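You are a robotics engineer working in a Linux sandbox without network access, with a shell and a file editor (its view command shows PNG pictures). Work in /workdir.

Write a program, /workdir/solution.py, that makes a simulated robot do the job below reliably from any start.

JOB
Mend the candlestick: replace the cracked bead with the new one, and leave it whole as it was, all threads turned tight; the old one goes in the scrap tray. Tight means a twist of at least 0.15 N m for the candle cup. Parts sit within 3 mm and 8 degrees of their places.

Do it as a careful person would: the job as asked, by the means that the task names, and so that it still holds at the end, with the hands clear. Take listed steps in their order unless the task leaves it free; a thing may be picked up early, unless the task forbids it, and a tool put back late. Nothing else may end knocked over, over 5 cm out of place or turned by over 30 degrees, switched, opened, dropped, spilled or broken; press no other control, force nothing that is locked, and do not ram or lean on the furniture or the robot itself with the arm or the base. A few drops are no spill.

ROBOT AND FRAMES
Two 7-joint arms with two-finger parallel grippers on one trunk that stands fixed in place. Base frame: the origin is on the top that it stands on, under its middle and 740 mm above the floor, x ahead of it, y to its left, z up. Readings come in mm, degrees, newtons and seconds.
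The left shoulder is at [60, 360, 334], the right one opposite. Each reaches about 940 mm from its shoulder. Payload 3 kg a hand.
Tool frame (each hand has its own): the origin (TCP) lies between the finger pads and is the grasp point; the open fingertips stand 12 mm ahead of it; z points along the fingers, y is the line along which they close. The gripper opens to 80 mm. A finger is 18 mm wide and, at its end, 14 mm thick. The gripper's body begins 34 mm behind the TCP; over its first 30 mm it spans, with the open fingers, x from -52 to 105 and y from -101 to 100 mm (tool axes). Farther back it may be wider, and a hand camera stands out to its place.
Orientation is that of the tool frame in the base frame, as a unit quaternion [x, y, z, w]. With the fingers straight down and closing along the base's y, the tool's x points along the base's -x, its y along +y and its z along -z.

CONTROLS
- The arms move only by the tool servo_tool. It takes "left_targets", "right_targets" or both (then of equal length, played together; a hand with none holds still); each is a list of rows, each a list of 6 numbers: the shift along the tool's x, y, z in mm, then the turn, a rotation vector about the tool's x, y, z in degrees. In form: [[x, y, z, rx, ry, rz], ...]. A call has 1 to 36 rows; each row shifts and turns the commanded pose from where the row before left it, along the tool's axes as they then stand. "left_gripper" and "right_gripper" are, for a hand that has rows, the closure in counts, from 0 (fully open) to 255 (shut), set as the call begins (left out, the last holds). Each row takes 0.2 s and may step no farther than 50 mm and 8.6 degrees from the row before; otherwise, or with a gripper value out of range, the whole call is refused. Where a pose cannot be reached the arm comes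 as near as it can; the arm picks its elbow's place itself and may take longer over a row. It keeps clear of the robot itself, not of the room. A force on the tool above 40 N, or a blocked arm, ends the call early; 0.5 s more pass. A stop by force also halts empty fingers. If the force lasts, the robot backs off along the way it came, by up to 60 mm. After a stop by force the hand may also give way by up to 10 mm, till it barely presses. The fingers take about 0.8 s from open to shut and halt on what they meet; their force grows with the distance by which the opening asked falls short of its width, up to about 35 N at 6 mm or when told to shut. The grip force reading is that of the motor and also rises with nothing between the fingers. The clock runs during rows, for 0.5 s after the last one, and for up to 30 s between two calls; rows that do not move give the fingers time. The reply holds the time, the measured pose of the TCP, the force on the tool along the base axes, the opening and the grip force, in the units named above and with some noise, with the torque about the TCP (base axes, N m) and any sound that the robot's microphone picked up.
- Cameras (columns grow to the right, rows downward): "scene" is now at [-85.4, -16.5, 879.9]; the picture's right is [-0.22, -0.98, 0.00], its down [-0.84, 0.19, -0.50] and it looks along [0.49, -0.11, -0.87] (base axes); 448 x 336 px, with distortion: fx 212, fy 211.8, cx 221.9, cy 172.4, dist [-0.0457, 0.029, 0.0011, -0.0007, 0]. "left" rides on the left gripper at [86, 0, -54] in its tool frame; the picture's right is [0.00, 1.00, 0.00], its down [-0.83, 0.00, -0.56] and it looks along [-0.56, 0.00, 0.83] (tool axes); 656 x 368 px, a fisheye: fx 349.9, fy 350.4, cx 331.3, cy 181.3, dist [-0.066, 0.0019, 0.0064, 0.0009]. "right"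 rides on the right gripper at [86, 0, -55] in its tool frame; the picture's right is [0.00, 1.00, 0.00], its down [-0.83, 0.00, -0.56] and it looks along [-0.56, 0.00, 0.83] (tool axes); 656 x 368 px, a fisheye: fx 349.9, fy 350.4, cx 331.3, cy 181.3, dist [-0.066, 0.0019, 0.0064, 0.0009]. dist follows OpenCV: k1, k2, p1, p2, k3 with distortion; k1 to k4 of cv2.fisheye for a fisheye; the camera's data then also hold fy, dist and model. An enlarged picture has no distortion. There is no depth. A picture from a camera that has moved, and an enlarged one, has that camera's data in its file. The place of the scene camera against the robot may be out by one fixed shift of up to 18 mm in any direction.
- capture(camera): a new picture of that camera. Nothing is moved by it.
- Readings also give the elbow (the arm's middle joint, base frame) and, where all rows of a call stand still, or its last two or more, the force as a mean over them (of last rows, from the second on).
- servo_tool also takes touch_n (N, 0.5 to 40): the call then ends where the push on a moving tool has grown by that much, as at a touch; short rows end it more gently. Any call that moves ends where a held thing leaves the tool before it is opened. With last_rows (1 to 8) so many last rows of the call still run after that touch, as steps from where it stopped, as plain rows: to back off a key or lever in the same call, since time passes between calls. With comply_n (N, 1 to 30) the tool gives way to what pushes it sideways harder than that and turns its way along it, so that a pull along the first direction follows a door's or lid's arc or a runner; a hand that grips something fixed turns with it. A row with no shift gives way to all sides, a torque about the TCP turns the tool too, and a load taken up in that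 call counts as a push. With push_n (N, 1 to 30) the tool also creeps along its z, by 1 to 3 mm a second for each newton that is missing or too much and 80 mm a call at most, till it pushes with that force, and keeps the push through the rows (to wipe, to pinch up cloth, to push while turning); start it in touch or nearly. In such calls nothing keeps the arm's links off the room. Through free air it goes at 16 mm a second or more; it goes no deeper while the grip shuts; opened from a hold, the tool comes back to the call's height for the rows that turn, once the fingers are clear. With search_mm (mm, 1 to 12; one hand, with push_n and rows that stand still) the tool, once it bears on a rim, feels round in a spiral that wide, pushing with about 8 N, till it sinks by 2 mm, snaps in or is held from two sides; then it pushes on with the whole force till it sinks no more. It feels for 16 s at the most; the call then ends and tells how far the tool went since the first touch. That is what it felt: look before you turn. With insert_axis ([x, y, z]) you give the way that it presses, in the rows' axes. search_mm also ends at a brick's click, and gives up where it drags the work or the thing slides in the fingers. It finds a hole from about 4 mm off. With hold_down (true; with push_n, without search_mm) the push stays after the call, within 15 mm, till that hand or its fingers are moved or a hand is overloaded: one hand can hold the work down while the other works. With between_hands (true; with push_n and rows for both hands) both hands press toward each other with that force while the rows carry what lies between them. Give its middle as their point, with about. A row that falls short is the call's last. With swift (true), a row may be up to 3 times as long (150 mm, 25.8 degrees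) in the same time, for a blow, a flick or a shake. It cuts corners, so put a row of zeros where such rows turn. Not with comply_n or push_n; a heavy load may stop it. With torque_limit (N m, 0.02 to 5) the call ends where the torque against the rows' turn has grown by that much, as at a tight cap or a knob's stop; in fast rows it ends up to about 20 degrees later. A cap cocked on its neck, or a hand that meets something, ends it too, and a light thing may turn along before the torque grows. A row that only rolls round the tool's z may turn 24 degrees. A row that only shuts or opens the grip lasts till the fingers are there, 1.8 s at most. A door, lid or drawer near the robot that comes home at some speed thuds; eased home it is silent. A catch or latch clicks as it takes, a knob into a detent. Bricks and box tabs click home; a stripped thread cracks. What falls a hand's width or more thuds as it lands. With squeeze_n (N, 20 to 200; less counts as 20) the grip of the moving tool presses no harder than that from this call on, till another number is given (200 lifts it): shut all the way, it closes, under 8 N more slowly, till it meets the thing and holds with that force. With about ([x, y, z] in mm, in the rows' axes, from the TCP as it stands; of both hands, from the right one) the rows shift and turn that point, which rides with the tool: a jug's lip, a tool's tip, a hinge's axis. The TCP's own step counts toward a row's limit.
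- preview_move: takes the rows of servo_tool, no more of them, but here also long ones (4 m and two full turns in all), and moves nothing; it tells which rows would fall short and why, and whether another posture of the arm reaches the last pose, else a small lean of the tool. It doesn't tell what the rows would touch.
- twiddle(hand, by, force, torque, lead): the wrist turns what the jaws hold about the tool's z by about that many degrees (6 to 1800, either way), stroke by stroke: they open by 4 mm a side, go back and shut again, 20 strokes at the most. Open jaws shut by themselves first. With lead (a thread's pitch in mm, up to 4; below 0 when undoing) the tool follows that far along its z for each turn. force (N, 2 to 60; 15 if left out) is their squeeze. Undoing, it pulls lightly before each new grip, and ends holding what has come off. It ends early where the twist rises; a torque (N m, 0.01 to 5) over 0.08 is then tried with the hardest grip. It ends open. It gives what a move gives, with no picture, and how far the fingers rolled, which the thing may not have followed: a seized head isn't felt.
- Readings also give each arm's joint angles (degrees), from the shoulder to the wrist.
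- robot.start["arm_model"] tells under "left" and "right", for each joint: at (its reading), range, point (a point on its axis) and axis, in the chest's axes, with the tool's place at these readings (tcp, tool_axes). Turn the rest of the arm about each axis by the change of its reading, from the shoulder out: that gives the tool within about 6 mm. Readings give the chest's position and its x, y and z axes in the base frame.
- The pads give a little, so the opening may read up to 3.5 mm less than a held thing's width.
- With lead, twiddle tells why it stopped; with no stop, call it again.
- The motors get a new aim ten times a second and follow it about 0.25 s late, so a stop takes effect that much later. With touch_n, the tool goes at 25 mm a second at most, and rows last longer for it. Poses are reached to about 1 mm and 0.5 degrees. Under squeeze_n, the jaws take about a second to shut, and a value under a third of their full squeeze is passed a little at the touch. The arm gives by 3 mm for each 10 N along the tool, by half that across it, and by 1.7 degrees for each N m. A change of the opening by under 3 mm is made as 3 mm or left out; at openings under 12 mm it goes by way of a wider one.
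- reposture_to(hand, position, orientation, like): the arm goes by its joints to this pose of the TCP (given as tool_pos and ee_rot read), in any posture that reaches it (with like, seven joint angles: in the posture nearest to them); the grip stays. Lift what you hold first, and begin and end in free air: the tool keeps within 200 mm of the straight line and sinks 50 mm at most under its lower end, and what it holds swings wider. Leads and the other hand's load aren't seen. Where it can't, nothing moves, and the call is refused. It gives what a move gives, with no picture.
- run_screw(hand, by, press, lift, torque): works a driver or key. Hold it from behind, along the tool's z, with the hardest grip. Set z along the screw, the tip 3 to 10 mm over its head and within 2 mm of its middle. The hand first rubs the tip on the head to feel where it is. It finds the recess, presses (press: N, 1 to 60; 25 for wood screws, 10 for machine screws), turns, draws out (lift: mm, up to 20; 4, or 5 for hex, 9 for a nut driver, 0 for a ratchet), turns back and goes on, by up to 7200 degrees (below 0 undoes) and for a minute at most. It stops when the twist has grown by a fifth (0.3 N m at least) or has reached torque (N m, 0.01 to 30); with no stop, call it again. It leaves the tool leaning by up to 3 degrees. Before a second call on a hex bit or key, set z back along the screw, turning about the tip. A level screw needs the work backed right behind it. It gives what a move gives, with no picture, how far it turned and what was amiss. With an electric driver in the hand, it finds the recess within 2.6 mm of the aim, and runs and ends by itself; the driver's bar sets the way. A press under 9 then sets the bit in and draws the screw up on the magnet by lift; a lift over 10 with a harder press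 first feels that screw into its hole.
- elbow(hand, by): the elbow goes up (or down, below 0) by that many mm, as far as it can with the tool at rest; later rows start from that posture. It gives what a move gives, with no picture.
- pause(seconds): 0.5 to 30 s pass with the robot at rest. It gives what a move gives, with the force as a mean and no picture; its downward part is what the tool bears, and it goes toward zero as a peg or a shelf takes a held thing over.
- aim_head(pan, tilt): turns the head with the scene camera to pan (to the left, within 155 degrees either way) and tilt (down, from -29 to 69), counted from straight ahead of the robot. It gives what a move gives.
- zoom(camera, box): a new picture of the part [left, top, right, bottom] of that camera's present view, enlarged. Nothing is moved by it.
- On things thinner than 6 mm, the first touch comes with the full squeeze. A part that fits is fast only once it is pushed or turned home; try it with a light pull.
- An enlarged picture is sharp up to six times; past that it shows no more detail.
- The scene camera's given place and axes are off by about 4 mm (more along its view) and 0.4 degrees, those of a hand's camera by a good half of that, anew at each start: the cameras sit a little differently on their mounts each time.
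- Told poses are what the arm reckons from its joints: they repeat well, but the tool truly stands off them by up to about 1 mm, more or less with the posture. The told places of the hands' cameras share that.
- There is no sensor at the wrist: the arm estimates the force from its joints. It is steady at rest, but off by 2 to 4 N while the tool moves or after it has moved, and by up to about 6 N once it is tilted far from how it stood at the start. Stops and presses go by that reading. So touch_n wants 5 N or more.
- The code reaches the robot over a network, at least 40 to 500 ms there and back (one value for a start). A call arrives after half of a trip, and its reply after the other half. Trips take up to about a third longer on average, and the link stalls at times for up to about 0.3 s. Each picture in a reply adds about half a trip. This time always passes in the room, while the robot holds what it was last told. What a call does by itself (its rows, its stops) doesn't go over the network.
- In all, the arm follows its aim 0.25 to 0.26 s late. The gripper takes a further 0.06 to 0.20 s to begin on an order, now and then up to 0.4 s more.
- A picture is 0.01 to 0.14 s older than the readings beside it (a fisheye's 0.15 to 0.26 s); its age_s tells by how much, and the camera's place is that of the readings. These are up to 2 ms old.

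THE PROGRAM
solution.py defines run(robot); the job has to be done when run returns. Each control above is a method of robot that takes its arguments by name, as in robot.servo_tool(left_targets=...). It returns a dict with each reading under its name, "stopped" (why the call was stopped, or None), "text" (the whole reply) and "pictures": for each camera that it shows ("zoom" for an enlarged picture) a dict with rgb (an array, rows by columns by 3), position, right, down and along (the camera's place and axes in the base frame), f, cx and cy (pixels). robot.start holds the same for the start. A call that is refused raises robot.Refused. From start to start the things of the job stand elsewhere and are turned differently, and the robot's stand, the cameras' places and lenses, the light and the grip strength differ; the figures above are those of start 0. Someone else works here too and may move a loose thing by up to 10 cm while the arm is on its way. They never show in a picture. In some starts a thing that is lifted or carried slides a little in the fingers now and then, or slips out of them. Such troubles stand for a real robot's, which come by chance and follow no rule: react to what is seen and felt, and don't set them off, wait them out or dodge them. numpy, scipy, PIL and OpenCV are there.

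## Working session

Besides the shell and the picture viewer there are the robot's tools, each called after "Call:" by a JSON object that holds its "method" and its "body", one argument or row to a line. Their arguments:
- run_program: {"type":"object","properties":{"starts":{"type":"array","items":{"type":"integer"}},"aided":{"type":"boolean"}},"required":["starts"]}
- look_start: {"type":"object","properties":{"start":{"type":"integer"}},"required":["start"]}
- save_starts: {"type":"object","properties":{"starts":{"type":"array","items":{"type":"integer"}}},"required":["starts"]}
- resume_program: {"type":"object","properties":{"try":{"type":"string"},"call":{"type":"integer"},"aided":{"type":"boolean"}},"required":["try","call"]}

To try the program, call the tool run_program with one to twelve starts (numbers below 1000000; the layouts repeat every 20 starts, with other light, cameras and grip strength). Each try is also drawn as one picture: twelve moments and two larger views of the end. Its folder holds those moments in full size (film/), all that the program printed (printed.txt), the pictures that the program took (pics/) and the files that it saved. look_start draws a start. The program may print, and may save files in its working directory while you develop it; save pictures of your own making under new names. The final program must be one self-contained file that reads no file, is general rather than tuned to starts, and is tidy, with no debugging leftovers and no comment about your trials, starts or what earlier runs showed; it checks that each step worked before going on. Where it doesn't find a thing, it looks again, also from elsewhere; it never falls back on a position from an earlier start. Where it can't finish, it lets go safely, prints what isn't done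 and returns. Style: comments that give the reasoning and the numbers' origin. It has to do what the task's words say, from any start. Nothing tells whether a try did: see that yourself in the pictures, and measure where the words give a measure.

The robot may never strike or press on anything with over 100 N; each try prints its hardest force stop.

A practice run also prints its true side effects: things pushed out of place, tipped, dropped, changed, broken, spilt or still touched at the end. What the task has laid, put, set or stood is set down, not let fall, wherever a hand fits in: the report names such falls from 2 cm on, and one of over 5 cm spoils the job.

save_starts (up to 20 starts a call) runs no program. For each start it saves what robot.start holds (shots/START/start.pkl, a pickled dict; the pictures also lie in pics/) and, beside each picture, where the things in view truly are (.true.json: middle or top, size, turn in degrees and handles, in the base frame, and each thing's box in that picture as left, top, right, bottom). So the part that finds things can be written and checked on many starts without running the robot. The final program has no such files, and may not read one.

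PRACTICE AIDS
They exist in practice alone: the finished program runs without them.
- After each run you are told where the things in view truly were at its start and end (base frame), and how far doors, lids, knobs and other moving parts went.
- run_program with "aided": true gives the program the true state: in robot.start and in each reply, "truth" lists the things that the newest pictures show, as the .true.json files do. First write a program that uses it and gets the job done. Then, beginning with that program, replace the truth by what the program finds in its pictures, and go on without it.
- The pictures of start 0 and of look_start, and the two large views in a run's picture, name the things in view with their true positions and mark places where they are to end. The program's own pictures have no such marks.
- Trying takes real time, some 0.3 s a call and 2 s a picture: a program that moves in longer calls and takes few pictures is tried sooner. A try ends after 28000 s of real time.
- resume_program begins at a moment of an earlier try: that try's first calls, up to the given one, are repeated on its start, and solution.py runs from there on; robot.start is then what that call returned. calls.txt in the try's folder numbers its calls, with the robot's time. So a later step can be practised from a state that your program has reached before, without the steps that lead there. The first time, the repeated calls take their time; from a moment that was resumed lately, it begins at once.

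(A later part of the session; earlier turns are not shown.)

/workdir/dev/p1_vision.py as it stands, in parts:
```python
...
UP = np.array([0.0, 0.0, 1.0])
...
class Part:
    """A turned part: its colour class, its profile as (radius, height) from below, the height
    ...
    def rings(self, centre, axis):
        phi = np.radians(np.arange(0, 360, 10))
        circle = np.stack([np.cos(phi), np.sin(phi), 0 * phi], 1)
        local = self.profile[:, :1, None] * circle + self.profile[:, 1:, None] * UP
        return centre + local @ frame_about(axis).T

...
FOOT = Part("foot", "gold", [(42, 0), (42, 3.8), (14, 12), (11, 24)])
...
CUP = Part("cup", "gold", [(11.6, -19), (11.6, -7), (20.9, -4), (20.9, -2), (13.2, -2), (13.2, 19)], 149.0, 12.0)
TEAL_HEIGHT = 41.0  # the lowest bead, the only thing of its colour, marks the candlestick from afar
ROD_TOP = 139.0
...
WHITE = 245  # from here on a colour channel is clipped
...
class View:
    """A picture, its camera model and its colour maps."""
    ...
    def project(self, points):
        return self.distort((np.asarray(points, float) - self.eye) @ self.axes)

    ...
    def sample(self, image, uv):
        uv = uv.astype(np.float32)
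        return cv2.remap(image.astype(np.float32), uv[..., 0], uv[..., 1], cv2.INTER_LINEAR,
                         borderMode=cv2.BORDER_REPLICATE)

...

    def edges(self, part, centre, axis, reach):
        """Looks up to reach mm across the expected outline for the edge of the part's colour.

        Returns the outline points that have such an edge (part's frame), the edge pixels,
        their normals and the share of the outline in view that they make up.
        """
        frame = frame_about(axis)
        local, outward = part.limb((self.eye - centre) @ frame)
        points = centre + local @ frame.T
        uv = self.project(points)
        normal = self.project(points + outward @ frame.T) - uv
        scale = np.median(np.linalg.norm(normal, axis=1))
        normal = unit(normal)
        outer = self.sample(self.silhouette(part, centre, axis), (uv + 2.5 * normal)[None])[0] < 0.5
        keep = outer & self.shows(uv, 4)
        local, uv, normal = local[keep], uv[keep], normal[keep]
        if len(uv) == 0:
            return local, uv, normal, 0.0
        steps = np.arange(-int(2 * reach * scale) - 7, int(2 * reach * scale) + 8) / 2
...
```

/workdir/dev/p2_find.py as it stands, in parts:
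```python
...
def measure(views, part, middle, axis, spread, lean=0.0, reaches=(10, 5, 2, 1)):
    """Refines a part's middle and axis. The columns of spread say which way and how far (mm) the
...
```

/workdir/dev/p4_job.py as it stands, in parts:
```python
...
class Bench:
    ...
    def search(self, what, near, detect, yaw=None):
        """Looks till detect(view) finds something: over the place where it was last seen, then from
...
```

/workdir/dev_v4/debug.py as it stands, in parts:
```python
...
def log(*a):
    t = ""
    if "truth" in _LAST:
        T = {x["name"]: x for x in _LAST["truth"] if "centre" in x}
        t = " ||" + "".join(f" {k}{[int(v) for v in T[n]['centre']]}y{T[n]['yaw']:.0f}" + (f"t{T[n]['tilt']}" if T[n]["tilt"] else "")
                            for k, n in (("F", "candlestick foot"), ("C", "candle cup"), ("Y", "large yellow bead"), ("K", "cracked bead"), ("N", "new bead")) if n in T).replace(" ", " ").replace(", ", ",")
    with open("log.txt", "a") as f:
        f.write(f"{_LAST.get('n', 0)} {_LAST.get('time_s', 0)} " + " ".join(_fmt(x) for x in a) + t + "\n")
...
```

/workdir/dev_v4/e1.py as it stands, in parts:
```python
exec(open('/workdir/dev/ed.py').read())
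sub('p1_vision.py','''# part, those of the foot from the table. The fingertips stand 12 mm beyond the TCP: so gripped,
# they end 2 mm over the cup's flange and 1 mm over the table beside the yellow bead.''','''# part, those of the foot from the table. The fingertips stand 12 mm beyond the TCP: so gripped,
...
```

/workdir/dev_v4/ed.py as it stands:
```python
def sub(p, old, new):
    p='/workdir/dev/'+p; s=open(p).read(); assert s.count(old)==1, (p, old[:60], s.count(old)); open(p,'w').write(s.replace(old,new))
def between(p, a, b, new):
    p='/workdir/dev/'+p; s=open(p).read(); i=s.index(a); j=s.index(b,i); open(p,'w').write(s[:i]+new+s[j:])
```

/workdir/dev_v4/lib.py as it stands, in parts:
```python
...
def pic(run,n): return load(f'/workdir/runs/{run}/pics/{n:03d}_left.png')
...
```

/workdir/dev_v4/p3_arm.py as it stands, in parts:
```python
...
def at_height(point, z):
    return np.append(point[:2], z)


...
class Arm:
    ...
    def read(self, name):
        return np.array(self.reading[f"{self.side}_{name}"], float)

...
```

```bash
cd /workdir; grep -v "veto\| clasp \| step \| stroke " runs/020_start50/log.txt | awk '{ if ($3=="on_rod"||$3=="SETBACK"||$3=="plan") {sub(/\|\|.*C\[/,"||C["); sub(/ Y\[.*/,"")} ; print}' | cut -c1-200 | grep -v "plan \[19" | head -120
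```

```text
2 0 survey 508.00 [185.78 -12.39 0.00] [[340.00 172.00 0.00] 66] [[320.00 -300.00 0.00] 6] [313.85 -309.62 20.00] || F[193,-4,70]y77 C[193,-4,149]y77 Y[193,-4,118]y77 K[193,-4,90]y77 N[309,-300,20]y98
4 5.0 plan [185.78 -12.39 195.00] 31.78 0.00 -0.00 [3.20 -5.20 2.30 129.40 0.30 55.80 5.40] ||C[193,-4,149]y77
19 22.5 mount [-0.91 -0.97 1.20 -0.22 0.08 0.07 0.29 0.73] [0.78 0.73 0.75 0.10 0.78 0.73 0.81 0.77] || F[193,-4,70]y77 C[193,-4,149]y77 Y[193,-4,118]y77 K[193,-4,90]y77 N[309,-300,20]y98
22 24.7 on_rod cup [-0.02 0.00 149.16] 0.73 ||C[193,-4,149]y77
27 30.0 on_rod cup [-0.06 -0.00 149.07] 0.77 ||C[193,-4,149]y77
40 50.3 on_rod cup [-0.02 0.00 149.87] 0.77 ||C[194,-4,150]y-13
53 70.4 on_rod cup [-0.05 0.01 150.39] 0.77 ||C[193,-4,150]y-104
63 86.7 on_rod cup [-0.05 -0.00 151.39] 0.78 ||C[193,-4,151]y165
71 100.5 on_rod cup [-0.04 0.01 151.96] 0.78 ||C[194,-4,152]y74
81 117.5 on_rod cup [-0.08 -0.01 152.76] 0.79 ||C[194,-4,153]y-18
91 133.7 on_rod cup [-0.04 0.00 153.51] 0.80 ||C[194,-4,153]y-108
101 150.6 on_rod cup [-0.07 -0.01 154.27] 0.82 ||C[194,-4,154]y161
108 161.5 on_rod yellow bead [-0.29 0.15 120.62] 0.63 ||C[193,-4,158]y70
108 161.5 pull 3.30 120.62 [0.50 1.90 -8.00] || F[193,-4,73]y77 C[193,-4,158]y70 Y[193,-4,121]y77 K[193,-4,93]y77 N[309,-300,20]y98
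112 168.8 on_rod cup [-0.03 0.00 155.11] 0.83 ||C[193,-4,155]y70
121 182.7 on_rod yellow bead [0.09 0.00 118.36] 0.65 ||C[193,-3,161]y-23
121 182.7 pull 5.40 118.36 [-2.70 2.50 -3.70] || F[193,-4,70]y77 C[193,-3,161]y-23 Y[193,-4,118]y77 K[193,-4,90]y77 N[309,-300,20]y98
123 185.0 held cup [[0.00 0.42 11.06] [0.10 0.13] 0.68] [[0.56 0.45 10.66] [1.47 0.09] 0.66] || F[193,-4,70]y77 C[193,-4,184]y-23 Y[193,-4,118]y77 K[193,-4,90]y77 N[309,-300,20]y98
124 185.0 plan [290.00 -100.00 19.00] 47.41 75.00 -0.10 [53.40 -14.70 17.40 157.10 7.40 37.20 84.40] ||C[193,-4,184]y-23
126 189.1 held cup [[0.01 0.47 11.06] [0.10 0.14] 0.67] [[0.57 0.48 10.69] [1.47 0.06] 0.67] || F[193,-4,70]y77 C[289,-100,63]y-32 Y[193,-4,118]y77 K[193,-4,90]y77 N[309,-300,20]y98
127 192.5 lowered [-0.12 0.25 4.41] [-1.70 2.30 1.10] || F[193,-4,70]y77 C[290,-100,23]y-32 Y[193,-4,118]y77 K[193,-4,90]y77 N[309,-300,20]y98
128 194.7 lowered [-0.32 0.05 0.41] [-0.80 2.60 2.80] || F[193,-4,70]y77 C[290,-101,19]y-32 Y[193,-4,118]y77 K[193,-4,90]y77 N[309,-300,20]y98
131 198.4 plan [289.67 -99.92 195.00] 48.00 75.00 -0.00 [47.80 6.00 15.50 133.60 -2.30 40.80 76.60] ||C[290,-100,19]y-32
133 200.0 sight cup [289.67 -100.23 18.99] [0.00 0.00 1.00] 0.95 [0.95] || F[193,-4,70]y77 C[290,-100,19]y-32 Y[193,-4,118]y77 K[193,-4,90]y77 N[309,-300,20]y98
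146 216.8 held yellow bead [[0.17 0.37 3.11] [-0.47 0.09] 0.92] [[0.48 0.34 2.87] [0.87 -0.04] 0.91] || F[193,-4,70]y77 C[290,-100,19]y-32 Y[194,-5,173]y72t1 K[193,-4,90]y77 N[309,-300,20]y98
147 216.8 plan [330.00 0.00 12.00] 47.99 75.00 0.47 [51.00 -11.40 20.00 157.60 6.40 33.30 70.30] ||C[290,-100,19]y-32
149 221.0 held yellow bead [[0.18 0.40 3.07] [-0.47 0.09] 0.91] [[0.50 0.40 2.86] [0.66 0.10] 0.90] || F[193,-4,70]y77 C[290,-100,19]y-32 Y[329,0,56]y89t1 K[193,-4,90]y77 N[309,-300,20]y98
150 224.2 lowered [0.31 -0.39 4.02] [-0.80 2.90 2.10] || F[193,-4,70]y77 C[290,-100,19]y-32 Y[330,-1,16]y89t1 K[193,-4,90]y77 N[309,-300,20]y98
151 226.2 lowered [0.61 -0.59 0.52] [-1.00 2.20 3.40] || F[193,-4,70]y77 C[290,-100,19]y-32 Y[331,-1,12]y89t1 K[193,-4,90]y77 N[309,-300,20]y98
154 229.9 plan [330.61 -0.58 195.00] 48.00 75.00 -0.00 [38.80 -4.10 14.60 146.30 1.30 37.20 74.20] ||C[290,-100,19]y-32
156 231.7 sight yellow bead [330.76 -0.62 11.99] [0.00 0.00 1.00] 1.00 [0.38 1.00] || F[193,-4,70]y77 C[290,-100,19]y-32 Y[331,-1,12]y89 K[193,-4,90]y77 N[309,-300,20]y98
169 251.2 held cracked bead [[0.03 0.34 3.35] [44.11 0.24] 0.46] [[-2.35 0.41 4.25] [44.11 0.24] 0.84] || F[193,-4,70]y77 C[290,-100,19]y-32 Y[331,-1,12]y89 K[194,-4,177]y74t1 N[309,-300,20]y98
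171 253.1 plan [340.00 172.00 260.00] 46.82 45.00 -34.00 [48.10 3.10 3.70 140.50 41.80 74.60 31.30] ||C[290,-100,19]y-32
174 256.3 plan [328.00 180.00 20.00] 33.92 45.00 -35.00 [32.10 -13.90 -8.50 144.00 17.30 79.10 27.60] ||C[290,-100,19]y-32
176 259.9 held cracked bead [[-2.35 0.42 4.30] [44.11 0.24] 0.85] [[-2.25 0.40 4.22] [44.11 0.24] 0.85] || F[193,-4,70]y77 C[290,-100,19]y-32 Y[331,-1,12]y89 K[328,179,68]y80t16 N[309,-300,20]y98
177 263.3 lowered [-0.51 -1.09 4.38] [-2.60 2.00 0.80] || F[193,-4,70]y77 C[290,-100,19]y-32 Y[331,-1,12]y89 K[326,179,28]y80t15 N[309,-300,20]y98
178 265.7 lowered [0.59 0.51 -2.02] [-3.20 1.90 2.10] || F[193,-4,70]y77 C[290,-100,19]y-32 Y[331,-1,12]y89 K[328,180,22]y80t15 N[309,-300,20]y98
181 269.6 plan [334.40 176.58 260.00] 47.39 30.00 -34.00 [33.70 -8.20 -10.00 149.30 19.20 69.60 23.80] ||C[290,-100,19]y-32
183 271.4 sight cracked bead [332.85 180.48 19.97] [0.00 0.00 1.00] 0.81 [0.81] || F[193,-4,70]y77 C[290,-100,19]y-32 Y[331,-1,12]y89 K[333,180,20]y79 N[309,-300,20]y98
184 271.4 plan [313.85 -309.62 195.00] 46.79 30.00 -0.00 [34.80 -13.10 -8.20 142.70 11.40 81.70 18.50] ||C[290,-100,19]y-32
186 276.3 sight new bead [309.18 -299.64 19.92] [0.00 0.00 1.00] 0.93 [0.93] || F[193,-4,70]y77 C[290,-100,19]y-32 Y[331,-1,12]y89 K[333,180,20]y79 N[309,-300,20]y98
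187 276.3 plan [309.18 -299.64 19.92] 47.99 30.00 -0.00 [62.70 38.10 8.50 84.10 -6.20 58.70 33.40] ||C[290,-100,19]y-32
189 279.0 pick new bead [309.68 -300.05 17.89] [0.00 0.00 1.00] 0.00 || F[193,-4,70]y77 C[290,-100,19]y-32 Y[331,-1,12]y89 K[333,180,20]y79 N[327,-325,20]y100
189 279.0 SETBACK Setback('the new bead is not where it lay') ||C[290,-100,19]y-32
196 288.4 plan [309.18 -299.64 195.00] 47.98 75.00 -0.00 [63.60 -14.00 6.60 157.40 2.70 36.40 72.60] ||C[290,-100,19]y-32
198 291.9 sight new bead [326.76 -325.02 19.94] [0.00 0.00 1.00] 0.98 [0.98] || F[193,-4,70]y77 C[290,-100,19]y-32 Y[331,-1,12]y89 K[333,180,20]y79 N[327,-325,20]y100
199 291.9 plan [326.76 -325.02 19.94] -313.11 -15.00 -0.00 [65.50 35.70 5.00 87.50 -3.60 57.10 77.10] ||C[290,-100,19]y-32
201 297.0 pick new bead [326.74 -325.25 19.61] [0.00 0.00 1.00] 0.95 || F[193,-4,70]y77 C[290,-100,19]y-32 Y[331,-1,12]y89 K[333,180,20]y79 N[327,-325,20]y100
202 301.6 SETBACK Setback("stopped in row 16 (left hand): the force on the tool changed by as much as was asked; the commanded pose now lies on the row's line, as far along as the tool got") ||C[290,-
209 311.1 plan [326.76 -325.02 195.00] 42.99 -60.00 -0.00 [41.30 -15.90 30.40 156.90 12.90 37.70 -69.10] ||C[290,-100,19]y-32
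211 314.8 sight new bead [328.02 -326.08 19.92] [0.00 0.00 1.00] 1.00 [1.00] || F[193,-4,70]y77 C[290,-100,19]y-32 Y[331,-1,12]y89 K[333,180,20]y79 N[328,-326,20]y100
212 314.8 plan [328.02 -326.08 19.92] -310.90 -105.00 -0.00 [51.30 44.40 24.40 76.70 -18.50 63.00 -51.00] ||C[290,-100,19]y-32
214 318.8 pick new bead [327.48 -325.97 19.81] [0.00 0.00 1.00] 0.91 || F[193,-4,70]y77 C[290,-100,19]y-32 Y[331,-1,12]y89 K[333,180,20]y79 N[328,-326,20]y100
215 323.4 SETBACK Setback("stopped in row 16 (left hand): the force on the tool changed by as much as was asked; the commanded pose now lies on the row's line, as far along as the tool got") ||C[290,-
222 333.0 plan [328.02 -326.08 195.00] 42.70 -150.00 -0.00 [26.10 -19.70 46.90 156.40 23.00 39.70 -166.50] ||C[290,-100,19]y-32
224 336.8 sight new bead [327.79 -327.93 19.93] [0.00 0.00 1.00] 1.00 [1.00] || F[193,-4,70]y77 C[290,-100,19]y-32 Y[331,-1,12]y89 K[333,180,20]y79 N[328,-328,20]y100
225 336.8 plan [327.79 -327.93 19.93] -311.12 75.00 -0.00 [42.60 48.70 37.90 75.50 -30.30 66.00 -135.70] ||C[290,-100,19]y-32
227 345.4 pick new bead [327.84 -327.76 19.53] [0.00 0.00 1.00] 0.96 || F[193,-4,70]y77 C[290,-100,19]y-32 Y[331,-1,12]y89 K[333,180,20]y79 N[328,-328,20]y100
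228 349.8 SETBACK Setback("stopped in row 15 (left hand): the force on the tool changed by as much as was asked; the commanded pose now lies on the row's line, as far along as the tool got") ||C[290,-
235 361.2 plan [327.79 -327.93 195.00] 42.38 -60.00 -0.00 [56.70 -14.20 14.00 157.20 5.80 36.70 -64.30] ||C[290,-100,19]y-32
237 364.9 sight new bead [328.25 -328.68 19.92] [0.00 0.00 1.00] 1.00 [1.00] || F[193,-4,70]y77 C[290,-100,19]y-32 Y[331,-1,12]y89 K[333,180,20]y79 N[328,-329,20]y100
238 364.9 plan [328.25 -328.68 19.92] -8.91 -105.00 -0.00 [61.10 42.50 10.60 76.50 -8.00 61.70 -56.00] ||C[290,-100,19]y-32
240 368.8 pick new bead [327.61 -328.89 19.60] [0.00 0.00 1.00] 0.94 || F[193,-4,70]y77 C[290,-100,19]y-32 Y[331,-1,12]y89 K[333,180,20]y79 N[328,-329,20]y100
241 373.5 SETBACK Setback("stopped in row 16 (left hand): the force on the tool changed by as much as was asked; the commanded pose now lies on the row's line, as far along as the tool got") ||C[290,-
248 383.0 plan [328.25 -328.68 195.00] 42.20 -150.00 -0.00 [44.80 -15.40 26.80 157.10 11.40 37.10 -158.30] ||C[290,-100,19]y-32
250 387.0 sight new bead [328.49 -330.94 19.93] [0.00 0.00 1.00] 1.00 [1.00] || F[193,-4,70]y77 C[290,-100,19]y-32 Y[331,-1,12]y89 K[333,180,20]y79 N[328,-331,20]y100
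251 387.0 plan [328.49 -330.94 19.93] -7.43 75.00 -0.00 [52.10 45.20 23.60 75.20 -18.30 63.60 -141.10] ||C[290,-100,19]y-32
253 395.6 pick new bead [328.59 -330.83 19.73] [0.00 0.00 1.00] 0.95 || F[193,-4,70]y77 C[290,-100,19]y-32 Y[331,-1,12]y89 K[333,180,20]y79 N[328,-331,20]y100
254 400.2 SETBACK Setback("stopped in row 16 (left hand): the force on the tool changed by as much as was asked; the commanded pose now lies on the row's line, as far along as the tool got") ||C[290,-
261 411.5 plan [328.49 -330.94 195.00] 41.76 -60.00 -0.00 [72.50 -14.10 -2.80 157.20 -1.10 37.00 -59.20] ||C[290,-100,19]y-32
263 415.5 sight new bead [328.62 -332.26 19.93] [0.00 0.00 1.00] 1.00 [1.00] || F[193,-4,70]y77 C[290,-100,19]y-32 Y[331,-1,12]y89 K[333,180,20]y79 N[328,-333,20]y100
264 415.5 plan [328.62 -332.26 19.93] -3.15 -105.00 -0.00 [71.20 42.80 -3.40 75.30 2.50 62.10 -61.30] ||C[290,-100,19]y-32
266 419.5 pick new bead [327.96 -332.45 19.47] [0.00 0.00 1.00] 0.91 || F[193,-4,70]y77 C[290,-100,19]y-32 Y[331,-1,12]y89 K[333,180,20]y79 N[328,-333,20]y100
267 424.1 SETBACK Setback("stopped in row 16 (left hand): the force on the tool changed by as much as was asked; the commanded pose now lies on the row's line, as far along as the tool got") ||C[290,-
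274 433.6 plan [328.62 -332.26 195.00] 41.50 -150.00 -0.00 [61.30 -14.30 9.30 157.20 3.80 36.90 -152.60] ||C[290,-100,19]y-32
276 437.4 sight new bead [327.96 -333.40 16.00] [0.00 0.00 1.00] 1.00 [1.00] || F[193,-4,70]y77 C[290,-100,19]y-32 Y[331,-1,12]y89 K[333,180,20]y79 N[329,-334,20]y100
277 437.4 plan [327.96 -333.40 16.00] 41.34 -150.00 -0.00 [63.20 44.00 7.90 73.80 -6.00 63.10 -147.10] ||C[290,-100,19]y-32
279 440.3 pick new bead [328.18 -333.80 18.83] [0.00 0.00 1.00] 1.00 || F[193,-4,70]y77 C[290,-100,19]y-32 Y[331,-1,12]y89 K[333,180,20]y79 N[329,-334,20]y100
281 444.8 pick new bead [328.28 -333.80 18.97] [0.00 0.00 1.00] 0.46 || F[193,-4,70]y77 C[290,-100,19]y-32 Y[331,-1,12]y89 K[333,180,20]y79 N[329,-334,20]y100
288 456.6 held new bead [[0.31 0.55 5.10] [0.07 -0.15] 0.86] [[1.19 0.53 4.24] [0.07 -0.15] 0.84] || F[193,-4,70]y77 C[290,-100,19]y-32 Y[331,-1,12]y89 K[333,180,20]y79 N[193,-4,189]y99
291 458.9 held new bead [[0.32 0.57 5.07] [0.06 -0.15] 0.89] [[1.21 0.53 4.21] [0.06 -0.15] 0.84] || F[193,-4,70]y77 C[290,-100,19]y-32 Y[331,-1,12]y89 K[333,180,20]y79 N[194,-4,163]y99
295 468.2 thread [-0.07 0.22 101.73] 102.43 None || F[193,-4,70]y77 C[290,-100,19]y-32 Y[331,-1,12]y89 K[333,180,20]y79 N[194,-3,102]y99
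300 472.1 on_rod new bead [-0.43 -0.03 89.81] 0.96 ||C[290,-100,19]y-32
301 472.1 plan [330.76 -0.62 195.00] 47.99 -150.00 -0.00 [60.10 -14.30 10.60 157.30 4.40 36.80 -153.00] ||C[290,-100,19]y-32
303 474.9 sight yellow bead [331.12 -0.92 12.05] [0.00 0.00 1.00] 0.96 [0.32 0.96] || F[193,-4,70]y77 C[290,-100,19]y-32 Y[331,-1,12]y89 K[333,180,20]y79 N[193,-4,90]y99
304 474.9 plan [331.12 -0.92 12.05] 46.19 -105.00 -0.00 [49.80 -3.70 3.30 145.80 0.50 37.70 -150.50] ||C[290,-100,19]y-32
306 479.1 pick yellow bead [331.05 -0.44 11.62] [0.00 0.00 1.00] 0.86 || F[193,-4,70]y77 C[290,-100,19]y-32 Y[331,-1,12]y89 K[333,180,20]y79 N[193,-4,90]y99
308 483.7 pick yellow bead [330.88 -0.32 12.00] [0.00 0.00 1.00] 0.82 || F[193,-4,70]y77 C[290,-100,19]y-32 Y[331,-1,12]y89 K[333,180,20]y79 N[193,-4,90]y99
313 490.9 held yellow bead [[0.04 0.65 2.29] [-0.34 -0.07] 0.74] [[0.53 0.72 1.88] [-0.59 -0.75] 0.76] || F[193,-4,70]y77 C[290,-100,19]y-32 Y[192,-4,192]y73t1 K[333,180,20]y79 N[193,-4,90]y99
316 493.3 held yellow bead [[0.04 0.61 2.23] [-0.34 -0.07] 0.71] [[0.60 0.60 1.75] [-0.19 0.21] 0.69] || F[193,-4,70]y77 C[290,-100,19]y-32 Y[193,-3,158]y73t1 K[333,180,20]y79 N[193,-4,90]y99
320 501.8 thread [0.66 -1.11 118.57] 118.00 stopped in row 16 (left hand): the force on the tool changed by as muc || F[193,-4,70]y77 C[290,-100,19]y-32 Y[193,-4,118]y73t1 K[333,180,20]y79 N[193,-4,90
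325 505.7 on_rod yellow bead [0.05 0.30 118.28] 0.86 ||C[290,-100,19]y-32
326 505.7 plan [289.67 -100.23 195.00] 47.99 -105.00 -0.00 [58.10 -14.10 12.50 157.10 5.20 37.10 -108.40] ||C[290,-100,19]y-32
328 508.5 sight cup [291.27 -99.83 18.99] [0.00 0.00 -1.00] 0.75 [0.75] || F[193,-4,70]y77 C[290,-100,19]y-32 Y[193,-4,118]y73 K[333,180,20]y79 N[193,-4,90]y99
329 508.5 plan [291.27 -99.83 195.00] 44.28 -15.00 -0.00 [53.10 5.90 10.40 133.50 -1.50 40.70 -103.90] ||C[290,-100,19]y-32
331 513.2 sight cup [289.43 -100.64 19.09] [0.00 0.00 1.00] 0.87 [0.87] || F[193,-4,70]y77 C[290,-100,19]y-32 Y[193,-4,118]y73 K[333,180,20]y79 N[193,-4,90]y99
331 513.2 both [[289.36 -100.33 19.18] [0.00 0.00 1.00] 0.86] || F[193,-4,70]y77 C[290,-100,19]y-32 Y[193,-4,118]y73 K[333,180,20]y79 N[193,-4,90]y99
332 513.2 plan [289.36 -100.33 19.18] 47.99 -15.00 -0.00 [56.30 5.90 7.10 133.60 -1.10 40.40 -14.30] ||C[290,-100,19]y-32
334 516.6 pick cup [289.14 -99.60 21.08] [0.00 0.00 1.00] 0.89 || F[193,-4,70]y77 C[290,-100,19]y-32 Y[193,-4,118]y73 K[333,180,20]y79 N[193,-4,90]y99
336 521.0 pick cup [289.50 -100.18 19.37] [0.00 0.00 1.00] 0.97 || F[193,-4,70]y77 C[290,-100,19]y-32 Y[193,-4,118]y73 K[333,180,20]y79 N[193,-4,90]y99
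341 528.0 held cup [[-0.40 0.46 11.34] [0.40 0.12] 0.60] [[-0.66 0.46 11.59] [1.51 -0.35] 0.59] || F[193,-4,70]y77 C[193,-5,182]y-39 Y[193,-4,118]y73 K[333,180,20]y79 N[193,-4,90]y99
345 533.5 held cup [[-0.40 0.42 11.34] [0.40 0.12] 0.64] [[-0.56 0.46 11.43] [1.71 -0.20] 0.64] || F[193,-4,70]y77 C[194,-4,164]y66 Y[193,-4,118]y73 K[333,180,20]y79 N[193,-4,90]y99
347 537.3 thread [-0.72 -0.02 155.75] 155.30 stopped in row 5 (left hand): the force on the tool changed by as much || F[193,-4,70]y77 C[194,-4,155]y66 Y[193,-4,118]y73 K[333,180,20]y79 N[193,-4,90]y9
353 545.4 on_rod yellow bead [-0.90 -0.63 121.12] 0.62 ||C[194,-4,157]y156
353 545.4 pull 3.30 121.12 [-0.80 1.00 -6.80] || F[193,-4,73]y76 C[194,-4,157]y156 Y[193,-4,121]y72 K[333,180,20]y79 N[193,-4,93]y98
358 550.5 on_rod cup [0.00 0.02 154.45] 0.74 ||C[192,-4,154]y156
363 557.5 on_rod cup [-0.09 0.04 154.15] 0.84 ||C[192,-4,154]y156
370 569.6 on_rod cup [-0.08 0.05 153.28] 0.84 ||C[192,-4,153]y-114
380 586.0 on_rod cup [-0.08 0.02 152.82] 0.85 ||C[193,-4,153]y-25
390 602.3 on_rod cup [-0.07 0.03 152.08] 0.83 ||C[193,-3,152]y65
400 618.9 on_rod cup [-0.08 0.05 151.21] 0.83 ||C[194,-3,151]y155
410 635.6 on_rod cup [-0.08 0.07 150.55] 0.82 ||C[194,-3,150]y-115
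420 652.2 on_rod cup [-0.07 0.04 149.65] 0.82 ||C[195,-3,150]y-25
430 666.4 on_rod cup [-0.07 0.01 149.54] 0.80 ||C[194,-3,149]y-127
440 679.9 on_rod cup [-0.07 0.05 149.32] 0.82 ||C[195,-3,149]y168
469 713.2 eased [-1.40 0.60 4.20] || F[195,-3,70]y73 C[195,-3,149]y29 Y[194,-3,118]y66 K[333,180,20]y79 N[194,-4,90]y93
471 715.4 on_rod cup [-0.15 0.06 148.95] 0.44 ||C[195,-3,149]y29
471 715.4 twist 0.25 True || F[195,-3,70]y73 C[195,-3,149]y29 Y[194,-3,118]y66 K[333,180,20]y79 N[194,-4,90]y93
472 715.4 plan [335.73 178.59 260.00] 47.29 -30.00 -34.00 [47.60 -8.50 23.40 158.40 6.90 29.50 -52.80] ||C[195,-3,149]y29
474 719.4 sight cracked bead [332.66 180.34 19.97] [0.00 0.00 1.00] 0.81 [0.81] || F[195,-3,70]y73 C[195,-3,149]y29 Y[194,-3,118]y66 K[333,180,20]y79 N[194,-4,90]y93
```

```bash
cd /workdir
cat > dev/t_i.py <<'E'
import glob,re,sys,numpy as np
for f in sorted(sum([glob.glob(f'/workdir/runs/{p}_*/log.txt') for p in sys.argv[1:]],[])):
    F=[];S=[];first=[];prev='';tw=[];yaw=[]
    for l in open(f):
        a=l.split('||')[0]; w=a.split()
        if w[2]=='step':
            v=np.array(re.findall(r'-?\d+\.\d+',a),float); F.append(v[4:7]); tw.append(v[2])
            m=re.search(r'F\[[^\]]*\]y(-?\d+)',l); yaw.append(int(m.group(1)) if m else np.nan)
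            if prev!='step': first.append(round(v[6]))
        if w[2]=='stroke': S.append(np.array(re.findall(r'-?\d+\.\d+',a.split('[')[1]),float)[:3])
        prev=w[2]
    if F:
        F=np.array(F);S=np.array(S); n=np.linalg.norm(F,axis=1)
        print(f.split('/')[-2],'steps',len(F),'z %.0f sd %.1f max|F| %.0f lat %.0f'%(F[:,2].mean(),F[:,2].std(),n.max(),np.linalg.norm(F[:,:2],axis=1).mean()),'first',first,'firm %.0f'%S[0,2],'strokes z',np.percentile(S[1:,2],[0,50,100]).round(),'last6 %.2f'%np.mean(tw[-6:]),'footyaw',yaw[-1]-yaw[-8] if len(yaw)>8 else '')
E
python3 dev/t_i.py 017 018 020
```

```text
017_start16 steps 53 z 28 sd 1.4 max|F| 31 lat 3 first [24, 25] firm 18 strokes z [ 3. 12. 19.] last6 0.15 footyaw -1
017_start19 steps 52 z 28 sd 1.4 max|F| 31 lat 5 first [26, 26] firm 20 strokes z [ 4. 14. 17.] last6 0.25 footyaw 0
017_start20 steps 25 z 28 sd 1.6 max|F| 32 lat 6 first [24] firm 15 strokes z [ 3. 12. 18.] last6 0.35 footyaw -1
017_start21 steps 34 z 28 sd 1.8 max|F| 32 lat 7 first [26] firm 19 strokes z [ 5. 14. 18.] last6 0.22 footyaw -6
017_start22 steps 25 z 28 sd 1.9 max|F| 32 lat 4 first [27] firm 18 strokes z [ 4. 15. 20.] last6 0.26 footyaw 0
017_start23 steps 27 z 27 sd 1.2 max|F| 30 lat 2 first [27] firm 20 strokes z [ 4. 14. 20.] last6 0.21 footyaw -1
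017_start24 steps 16 z 28 sd 1.4 max|F| 30 lat 4 first [27] firm 16 strokes z [ 4. 14. 16.] last6 0.33 footyaw 0
017_start33 steps 41 z 28 sd 1.3 max|F| 31 lat 4 first [23] firm 15 strokes z [ 3. 11. 16.] last6 0.29 footyaw -1
017_start34 steps 19 z 28 sd 1.1 max|F| 31 lat 6 first [26] firm 19 strokes z [ 3. 12. 18.] last6 0.20 footyaw -1
017_start35 steps 35 z 28 sd 1.4 max|F| 31 lat 4 first [27] firm 17 strokes z [ 3. 14. 20.] last6 0.23 footyaw -5
017_start37 steps 74 z 28 sd 1.2 max|F| 31 lat 5 first [25, 23] firm 16 strokes z [ 3. 11. 17.] last6 0.23 footyaw -1
017_start38 steps 38 z 28 sd 1.4 max|F| 32 lat 6 first [26] firm 17 strokes z [ 5. 14. 18.] last6 0.18 footyaw 0
018_start41 steps 38 z 28 sd 1.6 max|F| 32 lat 7 first [28] firm 17 strokes z [ 3. 13. 17.] last6 0.27 footyaw -1
018_start42 steps 37 z 28 sd 1.2 max|F| 32 lat 5 first [28] firm 17 strokes z [ 3. 15. 18.] last6 0.31 footyaw -6
018_start43 steps 29 z 28 sd 2.1 max|F| 34 lat 4 first [23] firm 14 strokes z [ 4. 14. 22.] last6 0.28 footyaw -4
018_start45 steps 30 z 28 sd 1.6 max|F| 32 lat 3 first [25] firm 19 strokes z [ 3. 13. 17.] last6 0.18 footyaw -1
018_start48 steps 53 z 28 sd 1.8 max|F| 31 lat 4 first [23, 22] firm 15 strokes z [ 2. 11. 16.] last6 0.30 footyaw 0
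018_start56 steps 52 z 28 sd 1.9 max|F| 33 lat 6 first [24, 26] firm 17 strokes z [ 3. 12. 18.] last6 0.20 footyaw -1
018_start57 steps 37 z 28 sd 1.3 max|F| 31 lat 3 first [25] firm 14 strokes z [ 3. 10. 15.] last6 0.17 footyaw -1
020_start104 steps 31 z 28 sd 1.7 max|F| 33 lat 6 first [29, 23] firm 20 strokes z [ 3. 13. 15.] last6 0.12 footyaw -2
020_start105 steps 51 z 28 sd 1.8 max|F| 33 lat 6 first [26, 23] firm 14 strokes z [ 3. 13. 15.] last6 0.37 footyaw -3
020_start106 steps 41 z 28 sd 2.7 max|F| 36 lat 5 first [23, 29] firm 18 strokes z [ 3. 15. 19.] last6 0.33 footyaw -6
020_start112 steps 40 z 28 sd 1.3 max|F| 31 lat 5 first [23] firm 13 strokes z [ 3. 11. 17.] last6 0.31 footyaw 0
020_start40 steps 25 z 27 sd 1.5 max|F| 31 lat 5 first [24, 26] firm 16 strokes z [ 4. 13. 21.] last6 0.28 footyaw -2
020_start50 steps 23 z 27 sd 2.1 max|F| 33 lat 7 first [24] firm 17 strokes z [ 4. 14. 18.] last6 0.31 footyaw 0
```

```bash
cd /workdir; sed -n '/^35[5-9] /,/^425 /p' runs/020_start106/log.txt | grep -v "veto" | sed 's/ Y\[.*//; s/stopped in row 1 (left hand): the force on the tool passed its limit//; s/(the readings.*one//' | cut -c1-170; echo; sed -n '/^33[5-9] /,/^352 /p' runs/020_start40/log.txt | grep -v "veto" | sed 's/ Y\[.*//; s/stopped in row 1 (left hand): the force on the tool passed its limit//; s/(the readings.*one//' | cut -c1-170; ls runs/020_start106; head -c 600 runs/020_start106/calls.txt
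```

```text
355 414.6 step 42.35 0.03 0.03 [-4.00 0.90 30.50] [204.80 -53.60 159.50] || F[204,-53,70]y113 C[204,-53,149]y-18
356 415.4 step 36.09 0.07 0.01 [-3.30 0.30 29.40] [204.50 -53.70 159.30] || F[204,-53,70]y113 C[204,-53,149]y-25
357 416.1 step 30.04 -0.03 0.03 [-3.70 1.50 27.30] [204.50 -53.70 159.30] || F[204,-53,70]y113 C[204,-53,149]y-31
358 416.9 step 24.24 0.05 0.02 [-2.60 -2.60 26.40] [204.40 -53.70 159.30] || F[204,-53,70]y113 C[204,-53,149]y-36
359 417.7 step 18.30 0.10 0.01 [-2.60 -0.40 26.60] [204.40 -53.80 159.30] || F[204,-53,70]y113 C[204,-53,149]y-42
360 418.4 step 12.37 0.19 0.02 [-2.20 -0.30 28.40] [204.30 -53.90 159.30] || F[204,-53,70]y113 C[204,-53,149]y-48
361 419.2 step 6.20 0.04 0.02 [-2.60 0.50 30.70] [204.30 -53.90 159.20] || F[204,-53,70]y113 C[204,-53,149]y-54
362 420.0 step 0.33 0.08 0.02 [-3.60 1.00 30.40] [204.20 -54.00 159.20] || F[204,-53,70]y113 C[204,-53,149]y-60
363 420.8 step -5.71 0.05 0.04 [-3.50 0.00 29.50] [204.10 -54.00 159.20] || F[204,-53,70]y113 C[204,-53,149]y-66
364 421.5 step -11.48 0.00 0.03 [-2.10 -1.00 24.10] [204.00 -54.00 159.20] || F[204,-53,70]y113 C[204,-53,149]y-72
365 422.3 step -17.55 0.03 0.01 [-4.40 3.20 31.30] [204.00 -54.10 159.20] || F[204,-53,70]y113 C[204,-53,149]y-78
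366 423.1 step -23.63 0.11 0.00 [-3.40 1.50 26.70] [204.00 -54.10 159.20] || F[204,-53,70]y113 C[204,-53,149]y-84
367 423.9 step -29.58 0.17 0.02 [-5.10 4.50 31.60] [204.10 -54.10 159.20] || F[204,-53,70]y113 C[204,-53,149]y-90
368 424.6 step -36.03 -0.03 0.00 [-6.20 3.20 28.70] [204.20 -54.20 159.30] || F[204,-53,70]y113 C[204,-54,149]y-96
369 425.4 step -41.77 0.17 0.03 [-4.10 6.30 29.20] [204.10 -54.30 159.20] || F[204,-54,70]y113 C[204,-54,149]y-102
370 426.2 step -47.73 0.03 0.03 [-3.00 5.50 27.40] [204.00 -54.20 159.20] || F[204,-54,70]y113 C[204,-54,149]y-108
371 427.0 step -53.73 0.14 0.05 [-5.10 10.40 33.40] [204.20 -54.90 159.30] || F[205,-54,70]y113 C[205,-54,149]y-114
372 427.7 step -59.62 0.02 0.03 [-3.50 7.00 25.60] [204.00 -54.50 159.20] || F[205,-54,70]y113 C[205,-54,149]y-120
373 428.5 step -65.64 -0.08 -0.01 [-5.60 11.00 33.30] [204.30 -54.90 159.30] || F[205,-54,70]y112 C[205,-54,149]y-126
374 429.4 step -71.84 -0.02 -0.01 [-2.60 6.10 22.70] [203.90 -54.40 159.10] || F[205,-54,70]y112 C[205,-54,149]y-132
375 430.4 !! servo_tool [ at 43 N ] [-16.20 -3.00 87.80 148.30 5.30 32.50 -81.60] || F[205,-55,70]y112t1 C[205,-56,149]y-138t1
375 430.4 SETBACK Setback(' at 43 N ') || F[205,-55,70]y112t1 C[205,-56,149]y-138t1
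379 435.8 plan [203.96 -53.60 195.00] 30.31 -120.00 -0.00 [3.00 -13.60 69.50 146.90 19.70 40.20 -92.10] || F[204,-54,70]y112 C[204,-54,149]y-137
381 437.8 on_rod cup [-0.02 -0.11 149.41] 0.72 || F[204,-54,70]y112 C[204,-54,149]y-137
382 437.8 plan [204.38 -54.06 195.00] 32.00 -120.00 -0.00 [12.60 -10.80 59.60 147.80 15.00 38.80 -130.90] || F[204,-54,70]y112 C[204,-54,149]y-137
384 439.0 on_rod cup [-0.01 -0.09 149.39] 0.74 || F[204,-54,70]y112 C[204,-54,149]y-137
389 444.1 on_rod cup [0.01 -0.07 148.99] 0.80 || F[204,-54,70]y112 C[204,-54,149]y-137
393 449.0 clasp 27.00 || F[204,-54,70]y112 C[204,-54,149]y-137
394 450.0 !! servo_tool [ at 40 N ] [-14.90 -6.20 87.30 148.70 11.60 32.30 81.60] || F[204,-54,70]y112 C[205,-54,149]y-139
394 450.0 SETBACK Setback(' at 40 N ') || F[204,-54,70]y112 C[205,-54,149]y-139
398 454.9 plan [204.13 -54.38 195.00] 30.21 45.00 -0.00 [2.30 -15.00 70.50 147.20 22.20 40.30 73.70] || F[204,-54,70]y112 C[204,-54,149]y-139
400 457.0 on_rod cup [0.01 -0.01 149.16] 0.75 || F[204,-54,70]y112 C[204,-54,149]y-139
401 457.0 plan [204.04 -54.07 195.00] 31.99 45.00 -0.00 [10.60 -11.00 61.50 147.60 15.60 38.80 33.40] || F[204,-54,70]y112 C[204,-54,149]y-139
403 458.3 on_rod cup [0.01 -0.02 149.14] 0.75 || F[204,-54,70]y112 C[204,-54,149]y-139
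408 461.9 on_rod cup [-0.00 -0.06 149.01] 0.80 || F[204,-54,70]y112 C[204,-54,149]y-139
412 466.6 clasp 27.00 || F[204,-54,70]y112 C[204,-54,149]y-139
414 468.2 step 83.87 0.04 -0.03 [-2.80 8.20 29.10] [204.50 -54.20 159.30] || F[204,-54,70]y112 C[204,-54,149]y-147
415 469.0 step 78.11 0.09 -0.02 [-2.60 8.60 28.90] [204.50 -54.30 159.30] || F[204,-54,70]y112 C[204,-55,149]y-153
416 469.8 step 71.91 0.07 -0.03 [-3.00 5.50 23.00] [204.50 -54.20 159.20] || F[204,-54,70]y112 C[204,-54,149]y-160
417 470.6 step 66.30 0.10 -0.02 [-3.90 8.20 28.10] [204.50 -54.20 159.20] || F[204,-54,70]y112 C[204,-54,149]y-165
418 471.4 step 60.21 -0.01 -0.00 [-2.90 6.50 26.70] [204.60 -54.30 159.20] || F[204,-54,70]y112 C[205,-55,149]y-172
419 472.2 step 54.32 -0.01 -0.00 [-3.20 8.90 27.90] [204.60 -54.30 159.20] || F[204,-54,70]y112 C[205,-55,149]y-177
420 472.9 step 48.41 0.15 0.02 [-3.90 8.80 29.50] [204.60 -54.90 159.10] || F[205,-55,70]y112 C[205,-55,149]y177
421 473.7 step 42.40 0.14 0.02 [-4.00 7.90 28.40] [204.60 -54.70 159.10] || F[205,-55,70]y112 C[205,-55,149]y171
422 474.5 step 36.58 0.13 0.03 [-2.10 4.90 29.20] [204.60 -54.60 159.00] || F[205,-55,70]y112 C[205,-55,149]y165
423 475.2 step 30.50 0.30 0.07 [3.10 5.30 25.80] [205.20 -55.60 158.80] || F[205,-56,70]y110 C[205,-56,149]y159
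424 476.0 step 24.83 0.34 0.12 [0.80 5.20 29.70] [205.30 -55.70 158.80] || F[205,-56,70]y110 C[205,-56,149]y153
425 476.8 step 18.48 0.14 0.15 [-1.10 -0.30 24.90] [204.60 -56.30 159.20] || F[204,-56,70]y106 C[204,-56,149]y147

336 392.3 stroke 151.13 [-2.70 4.70 14.40] 0.04 || F[403,-86,70]y127 C[403,-86,149]y-151
340 396.4 on_rod cup [-0.02 0.01 149.14] 0.82 || F[403,-85,70]y127 C[403,-85,149]y-151
343 400.3 clasp 27.00 || F[403,-85,70]y127 C[403,-85,149]y-151
345 401.8 step 83.95 -0.10 0.00 [-3.00 3.90 24.50] [403.10 -85.40 160.90] || F[403,-85,70]y127 C[403,-85,149]y-157
346 402.6 step 78.14 -0.12 0.00 [-6.30 5.40 29.50] [403.20 -85.40 160.80] || F[403,-85,70]y127 C[403,-85,149]y-164
347 403.4 step 72.29 0.02 0.00 [-3.20 6.30 28.60] [403.20 -85.40 160.70] || F[403,-85,70]y127 C[403,-85,149]y-170
348 404.2 step 66.04 0.08 0.05 [-4.60 5.10 26.70] [403.20 -85.40 160.70] || F[403,-85,70]y127 C[403,-86,149]y-176
349 404.9 step 59.83 0.10 0.02 [-2.40 5.60 25.70] [403.30 -85.70 160.90] || F[403,-86,70]y127 C[403,-86,149]y178
350 405.7 step 54.21 0.03 0.01 [-3.00 0.40 25.70] [403.30 -85.60 160.70] || F[403,-86,70]y127 C[403,-86,149]y172
351 406.9 !! servo_tool [ at 40 N ] [52.60 16.40 -0.10 124.70 -0.20 38.90 48.10] || F[402,-85,70]y128 C[402,-85,149]y162
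351 406.9 SETBACK Setback(' at 40 N ') || F[402,-85,70]y128 C[402,-85,149]y162
355 411.7 plan [403.15 -85.60 195.00] 30.32 90.00 -0.00 [52.40 12.70 0.10 123.80 -0.30 43.50 48.20] || F[402,-84,70]y128 C[402,-84,149]y162
357 413.7 on_rod cup [-0.01 0.03 148.94] 0.75 || F[402,-84,70]y128 C[402,-84,149]y162
358 413.7 plan [402.19 -84.77 195.00] 31.99 90.00 -0.00 [56.10 12.90 -3.70 123.60 1.00 43.70 89.50] || F[402,-84,70]y128 C[402,-84,149]y162
360 414.9 on_rod cup [0.02 -0.00 148.86] 0.76 || F[402,-84,70]y128 C[402,-84,149]y162
365 418.4 on_rod cup [-0.04 0.04 149.17] 0.84 || F[402,-84,70]y128 C[402,-84,149]y162
368 421.7 clasp 27.30 || F[402,-84,70]y128 C[402,-84,149]y162
370 423.3 step 84.29 0.09 0.05 [-4.80 6.20 26.20] [402.40 -84.60 160.90] || F[402,-84,70]y128 C[402,-85,149]y156
371 424.0 step 77.93 0.13 0.13 [-4.70 2.90 23.60] [402.40 -84.60 160.90] || F[402,-84,70]y128 C[402,-84,149]y150
372 424.8 step 72.30 0.01 0.09 [-6.10 5.30 29.10] [402.50 -84.60 160.70] || F[402,-84,70]y128 C[402,-85,149]y145
373 425.6 step 66.15 0.09 0.08 [-5.00 2.90 27.20] [402.60 -84.60 160.60] || F[402,-85,70]y128 C[402,-85,149]y139
374 426.4 step 60.39 0.12 0.08 [-2.60 3.10 26.80] [402.60 -84.60 160.50] || F[402,-85,70]y128 C[402,-85,149]y133
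375 427.1 step 54.08 0.07 0.08 [-4.00 3.20 29.20] [402.70 -84.60 160.10] || F[402,-85,70]y128 C[402,-85,149]y127
376 427.9 step 48.22 0.09 0.08 [-2.40 2.80 26.70] [402.80 -84.60 159.90] || F[402,-85,70]y128 C[402,-85,149]y121
377 428.7 step 42.14 0.06 0.06 [-2.40 3.30 28.60] [402.80 -84.70 159.80] || F[402,-85,70]y128 C[402,-85,149]y115
378 429.5 step 36.26 0.18 0.09 [-2.00 3.70 27.80] [402.80 -84.70 159.70] || F[402,-85,70]y128 C[402,-85,149]y109
379 430.3 step 30.35 0.16 0.10 [-4.40 2.20 27.40] [402.80 -84.80 159.60] || F[402,-85,70]y128 C[402,-85,149]y104
380 431.1 step 24.02 0.05 0.08 [-3.10 4.20 26.90] [402.70 -84.80 159.80] || F[402,-85,70]y128 C[402,-85,149]y98
381 431.8 step 18.18 0.15 0.09 [-3.90 3.80 28.70] [402.80 -84.90 159.50] || F[402,-85,70]y128 C[402,-85,149]y92
382 432.6 step 12.40 0.13 0.09 [-3.10 2.80 27.40] [402.70 -85.00 159.50] || F[402,-85,70]y128 C[402,-85,149]y87
383 433.4 step 6.49 0.14 0.10 [-3.60 1.00 26.90] [402.70 -85.00 159.40] || F[403,-85,70]y128 C[403,-85,149]y81
384 434.2 step 0.39 0.18 0.10 [-3.10 4.40 29.10] [403.20 -85.00 159.40] || F[403,-85,70]y127 C[403,-85,149]y75
385 435.0 step -5.55 0.17 0.10 [-4.30 3.40 27.90] [403.20 -85.00 159.40] || F[403,-85,70]y127 C[403,-85,149]y69
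386 435.7 step -11.15 0.39 0.15 [-3.50 3.80 28.40] [403.30 -85.20 159.10] || F[403,-85,70]y127 C[403,-85,149]y64
387 436.5 step -17.28 0.44 0.20 [-4.30 2.40 26.70] [403.30 -85.30 159.00] || F[403,-85,70]y127 C[403,-85,149]y59
388 437.3 step -23.09 0.34 0.23 [-2.20 0.80 25.30] [403.40 -85.60 159.10] || F[403,-85,70]y126 C[403,-85,149]y55
389 438.1 eased [-2.60 0.90 9.20] || F[404,-85,70]y126 C[404,-85,149]y54
391 439.5 on_rod cup [0.13 0.03 148.98] 0.82 || F[403,-85,70]y126 C[403,-85,149]y54
391 439.5 twist 0.23 True || F[403,-85,70]y126 C[403,-85,149]y54
392 439.5 plan [421.89 116.77 195.00] 47.75 -30.00 -0.00 [37.50 17.00 14.80 124.90 -6.60 38.30 -19.20] || F[403,-85,70]y126 C[403,-85,149]y54
394 441.9 sight cracked bead [422.31 117.59 19.93] [0.00 0.00 1.00] 0.81 [0.81] || F[403,-85,70]y126 C[403,-85,149]y54
395 441.9 plan [402.06 -84.31 195.00] 31.99 -30.00 -0.00 [26.00 -5.60 8.00 148.50 0.80 37.20 -30.60] || F[403,-85,70]y126 C[403,-85,149]y54
397 444.3 on_rod cup [0.23 0.04 149.74] 0.73 || F[403,-85,70]y126 C[403,-85,149]y54
399 445.3 plan [420.00 0.00 300.00] 48.00 -30.00 -0.00 [35.40 13.10 17.30 124.10 -5.50 43.50 -26.20] || F[403,-85,70]y126 C[403,-85,149]y54
calls.txt
film
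film.png
log.txt
pics
printed.txt
solution.py
1 0.1 s capture
2 0.2 s zoom
3 3.4 s reposture_to
4 3.4 s preview_move
5 6.4 s servo_tool
6 6.5 s capture
7 6.6 s preview_move
8 7.6 s servo_tool
9 7.7 s capture
10 7.8 s preview_move
11 7.9 s preview_move
12 9.1 s servo_tool
13 9.1 s capture
14 11.2 s servo_tool
15 11.2 s capture
16 13.3 s servo_tool
17 13.3 s capture
18 15.6 s servo_tool
19 15.6 s capture
20 15.9 s preview_move
21 16.9 s servo_tool
22 17.0 s capture
23 17.1 s preview_move
24 17.2 s preview_move
25 19.4 s servo_tool
26 20.3 s servo_tool
27 20.4 s capture
28 21.4 s servo_tool
29 22.6 s servo_tool
30 23.4 s servo_tool
31 25.4 s
```

```bash
cd /workdir; cat > /tmp/e.py <<'E'
exec(open('/workdir/dev/ed.py').read())
sub('p1_vision.py','''TEAL_HEIGHT = 41.0''','''MOUTH = Part("cup's mouth", "gold", [(10.5, 18.9), (10.5, 19)])
TEAL_HEIGHT = 41.0''')
sub('p1_vision.py','''    def edges(self, part, centre, axis, reach):
        """Looks up''','''    def edges(self, part, centre, axis, reach):
        """The edges of a part. Toward the lamp, the table and the rim of an upright cup glare
        alike, and what stands out instead is the cup's mouth."""
        shapes = [part]
        if part is CUP and axis[2] > 0.95:
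            around = self.sample(self.rgb[..., 1], self.project(part.rings(centre, axis)[-1:] * 1.5 - (centre + part.half * axis) / 2))
            shapes += [MOUTH] * bool(np.median(around) > WHITE - 20)
        return max((self.outline(shape, centre, axis, reach) for shape in shapes), key=lambda match: match[3])

    def outline(self, part, centre, axis, reach):
        """Looks up''')
E
python3 /tmp/e.py; cat > dev/t_j.py <<'E'
exec(open('/workdir/dev/lib.py').read())
import sys
def test(run,ns,st,m,gain=1,show=True):
    w=None; out=[]
    for n in ns:
        P=pic(run,n)
        if gain!=1: P['rgb']=np.clip(P['rgb']*gain,0,255).astype(np.uint8)
        v=View(P,w,m); w=v.wood
        p,_,s=measure([v],FOOT,st,UP,np.diag([30,30,0]),reaches=(20,10,4,2,1))
        r=[measure([v],CUP,at_height(p,h),UP,np.diag([.15,.15,3]),reaches=(5,2,1)) for h in (149,152.2)]
        out.append((s,r[0][0][2],r[0][2],r[1][0][2],r[1][2],np.median(v.rgb[200:300,200:460,1])))
        if show: print(n,np.round(out[-1],2))
    return np.array(out)
if __name__=='__main__':
    m=np.array([-1.02,-0.93,1.31,-0.19,0.07,0.07]); st=np.array([193.4,-3.3,0])
    for r in (10.2,10.6,11):
        MOUTH.profile[:,0]=r; print('r',r)
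        test('018_start50',(7,10,15,17,20,22),st,m)
E
python3 dev/t_j.py
```

```text
r 10.2
7 [7.9000e-01 1.5130e+02 3.3000e-01 1.5546e+02 1.8000e-01 2.4420e+02]
10 [  0.75 150.08   0.51 150.16   0.51 254.64]
15 [  0.77 148.86   0.72 148.91   0.72 169.22]
17 [  0.79 149.61   0.39 149.68   0.39 254.45]
20 [  0.78 149.08   0.73 149.1    0.73 130.81]
22 [  0.81 149.09   0.78 149.1    0.78 128.35]
r 10.6
7 [  0.79 151.04   0.4  151.5    0.4  244.2 ]
10 [  0.75 149.62   0.51 149.66   0.51 254.64]
15 [  0.77 148.86   0.72 148.91   0.72 169.22]
17 [  0.79 149.15   0.76 149.23   0.7  254.45]
20 [  0.78 149.08   0.73 149.1    0.73 130.81]
22 [  0.81 149.09   0.78 149.1    0.78 128.35]
r 11
7 [  0.79 150.72   0.38 151.01   0.38 244.2 ]
10 [  0.75 149.2    0.58 149.22   0.63 254.64]
15 [  0.77 148.86   0.72 148.91   0.72 169.22]
17 [  0.79 149.08   1.   149.11   1.   254.45]
20 [  0.78 149.08   0.73 149.1    0.73 130.81]
22 [  0.81 149.09   0.78 149.1    0.78 128.35]
```

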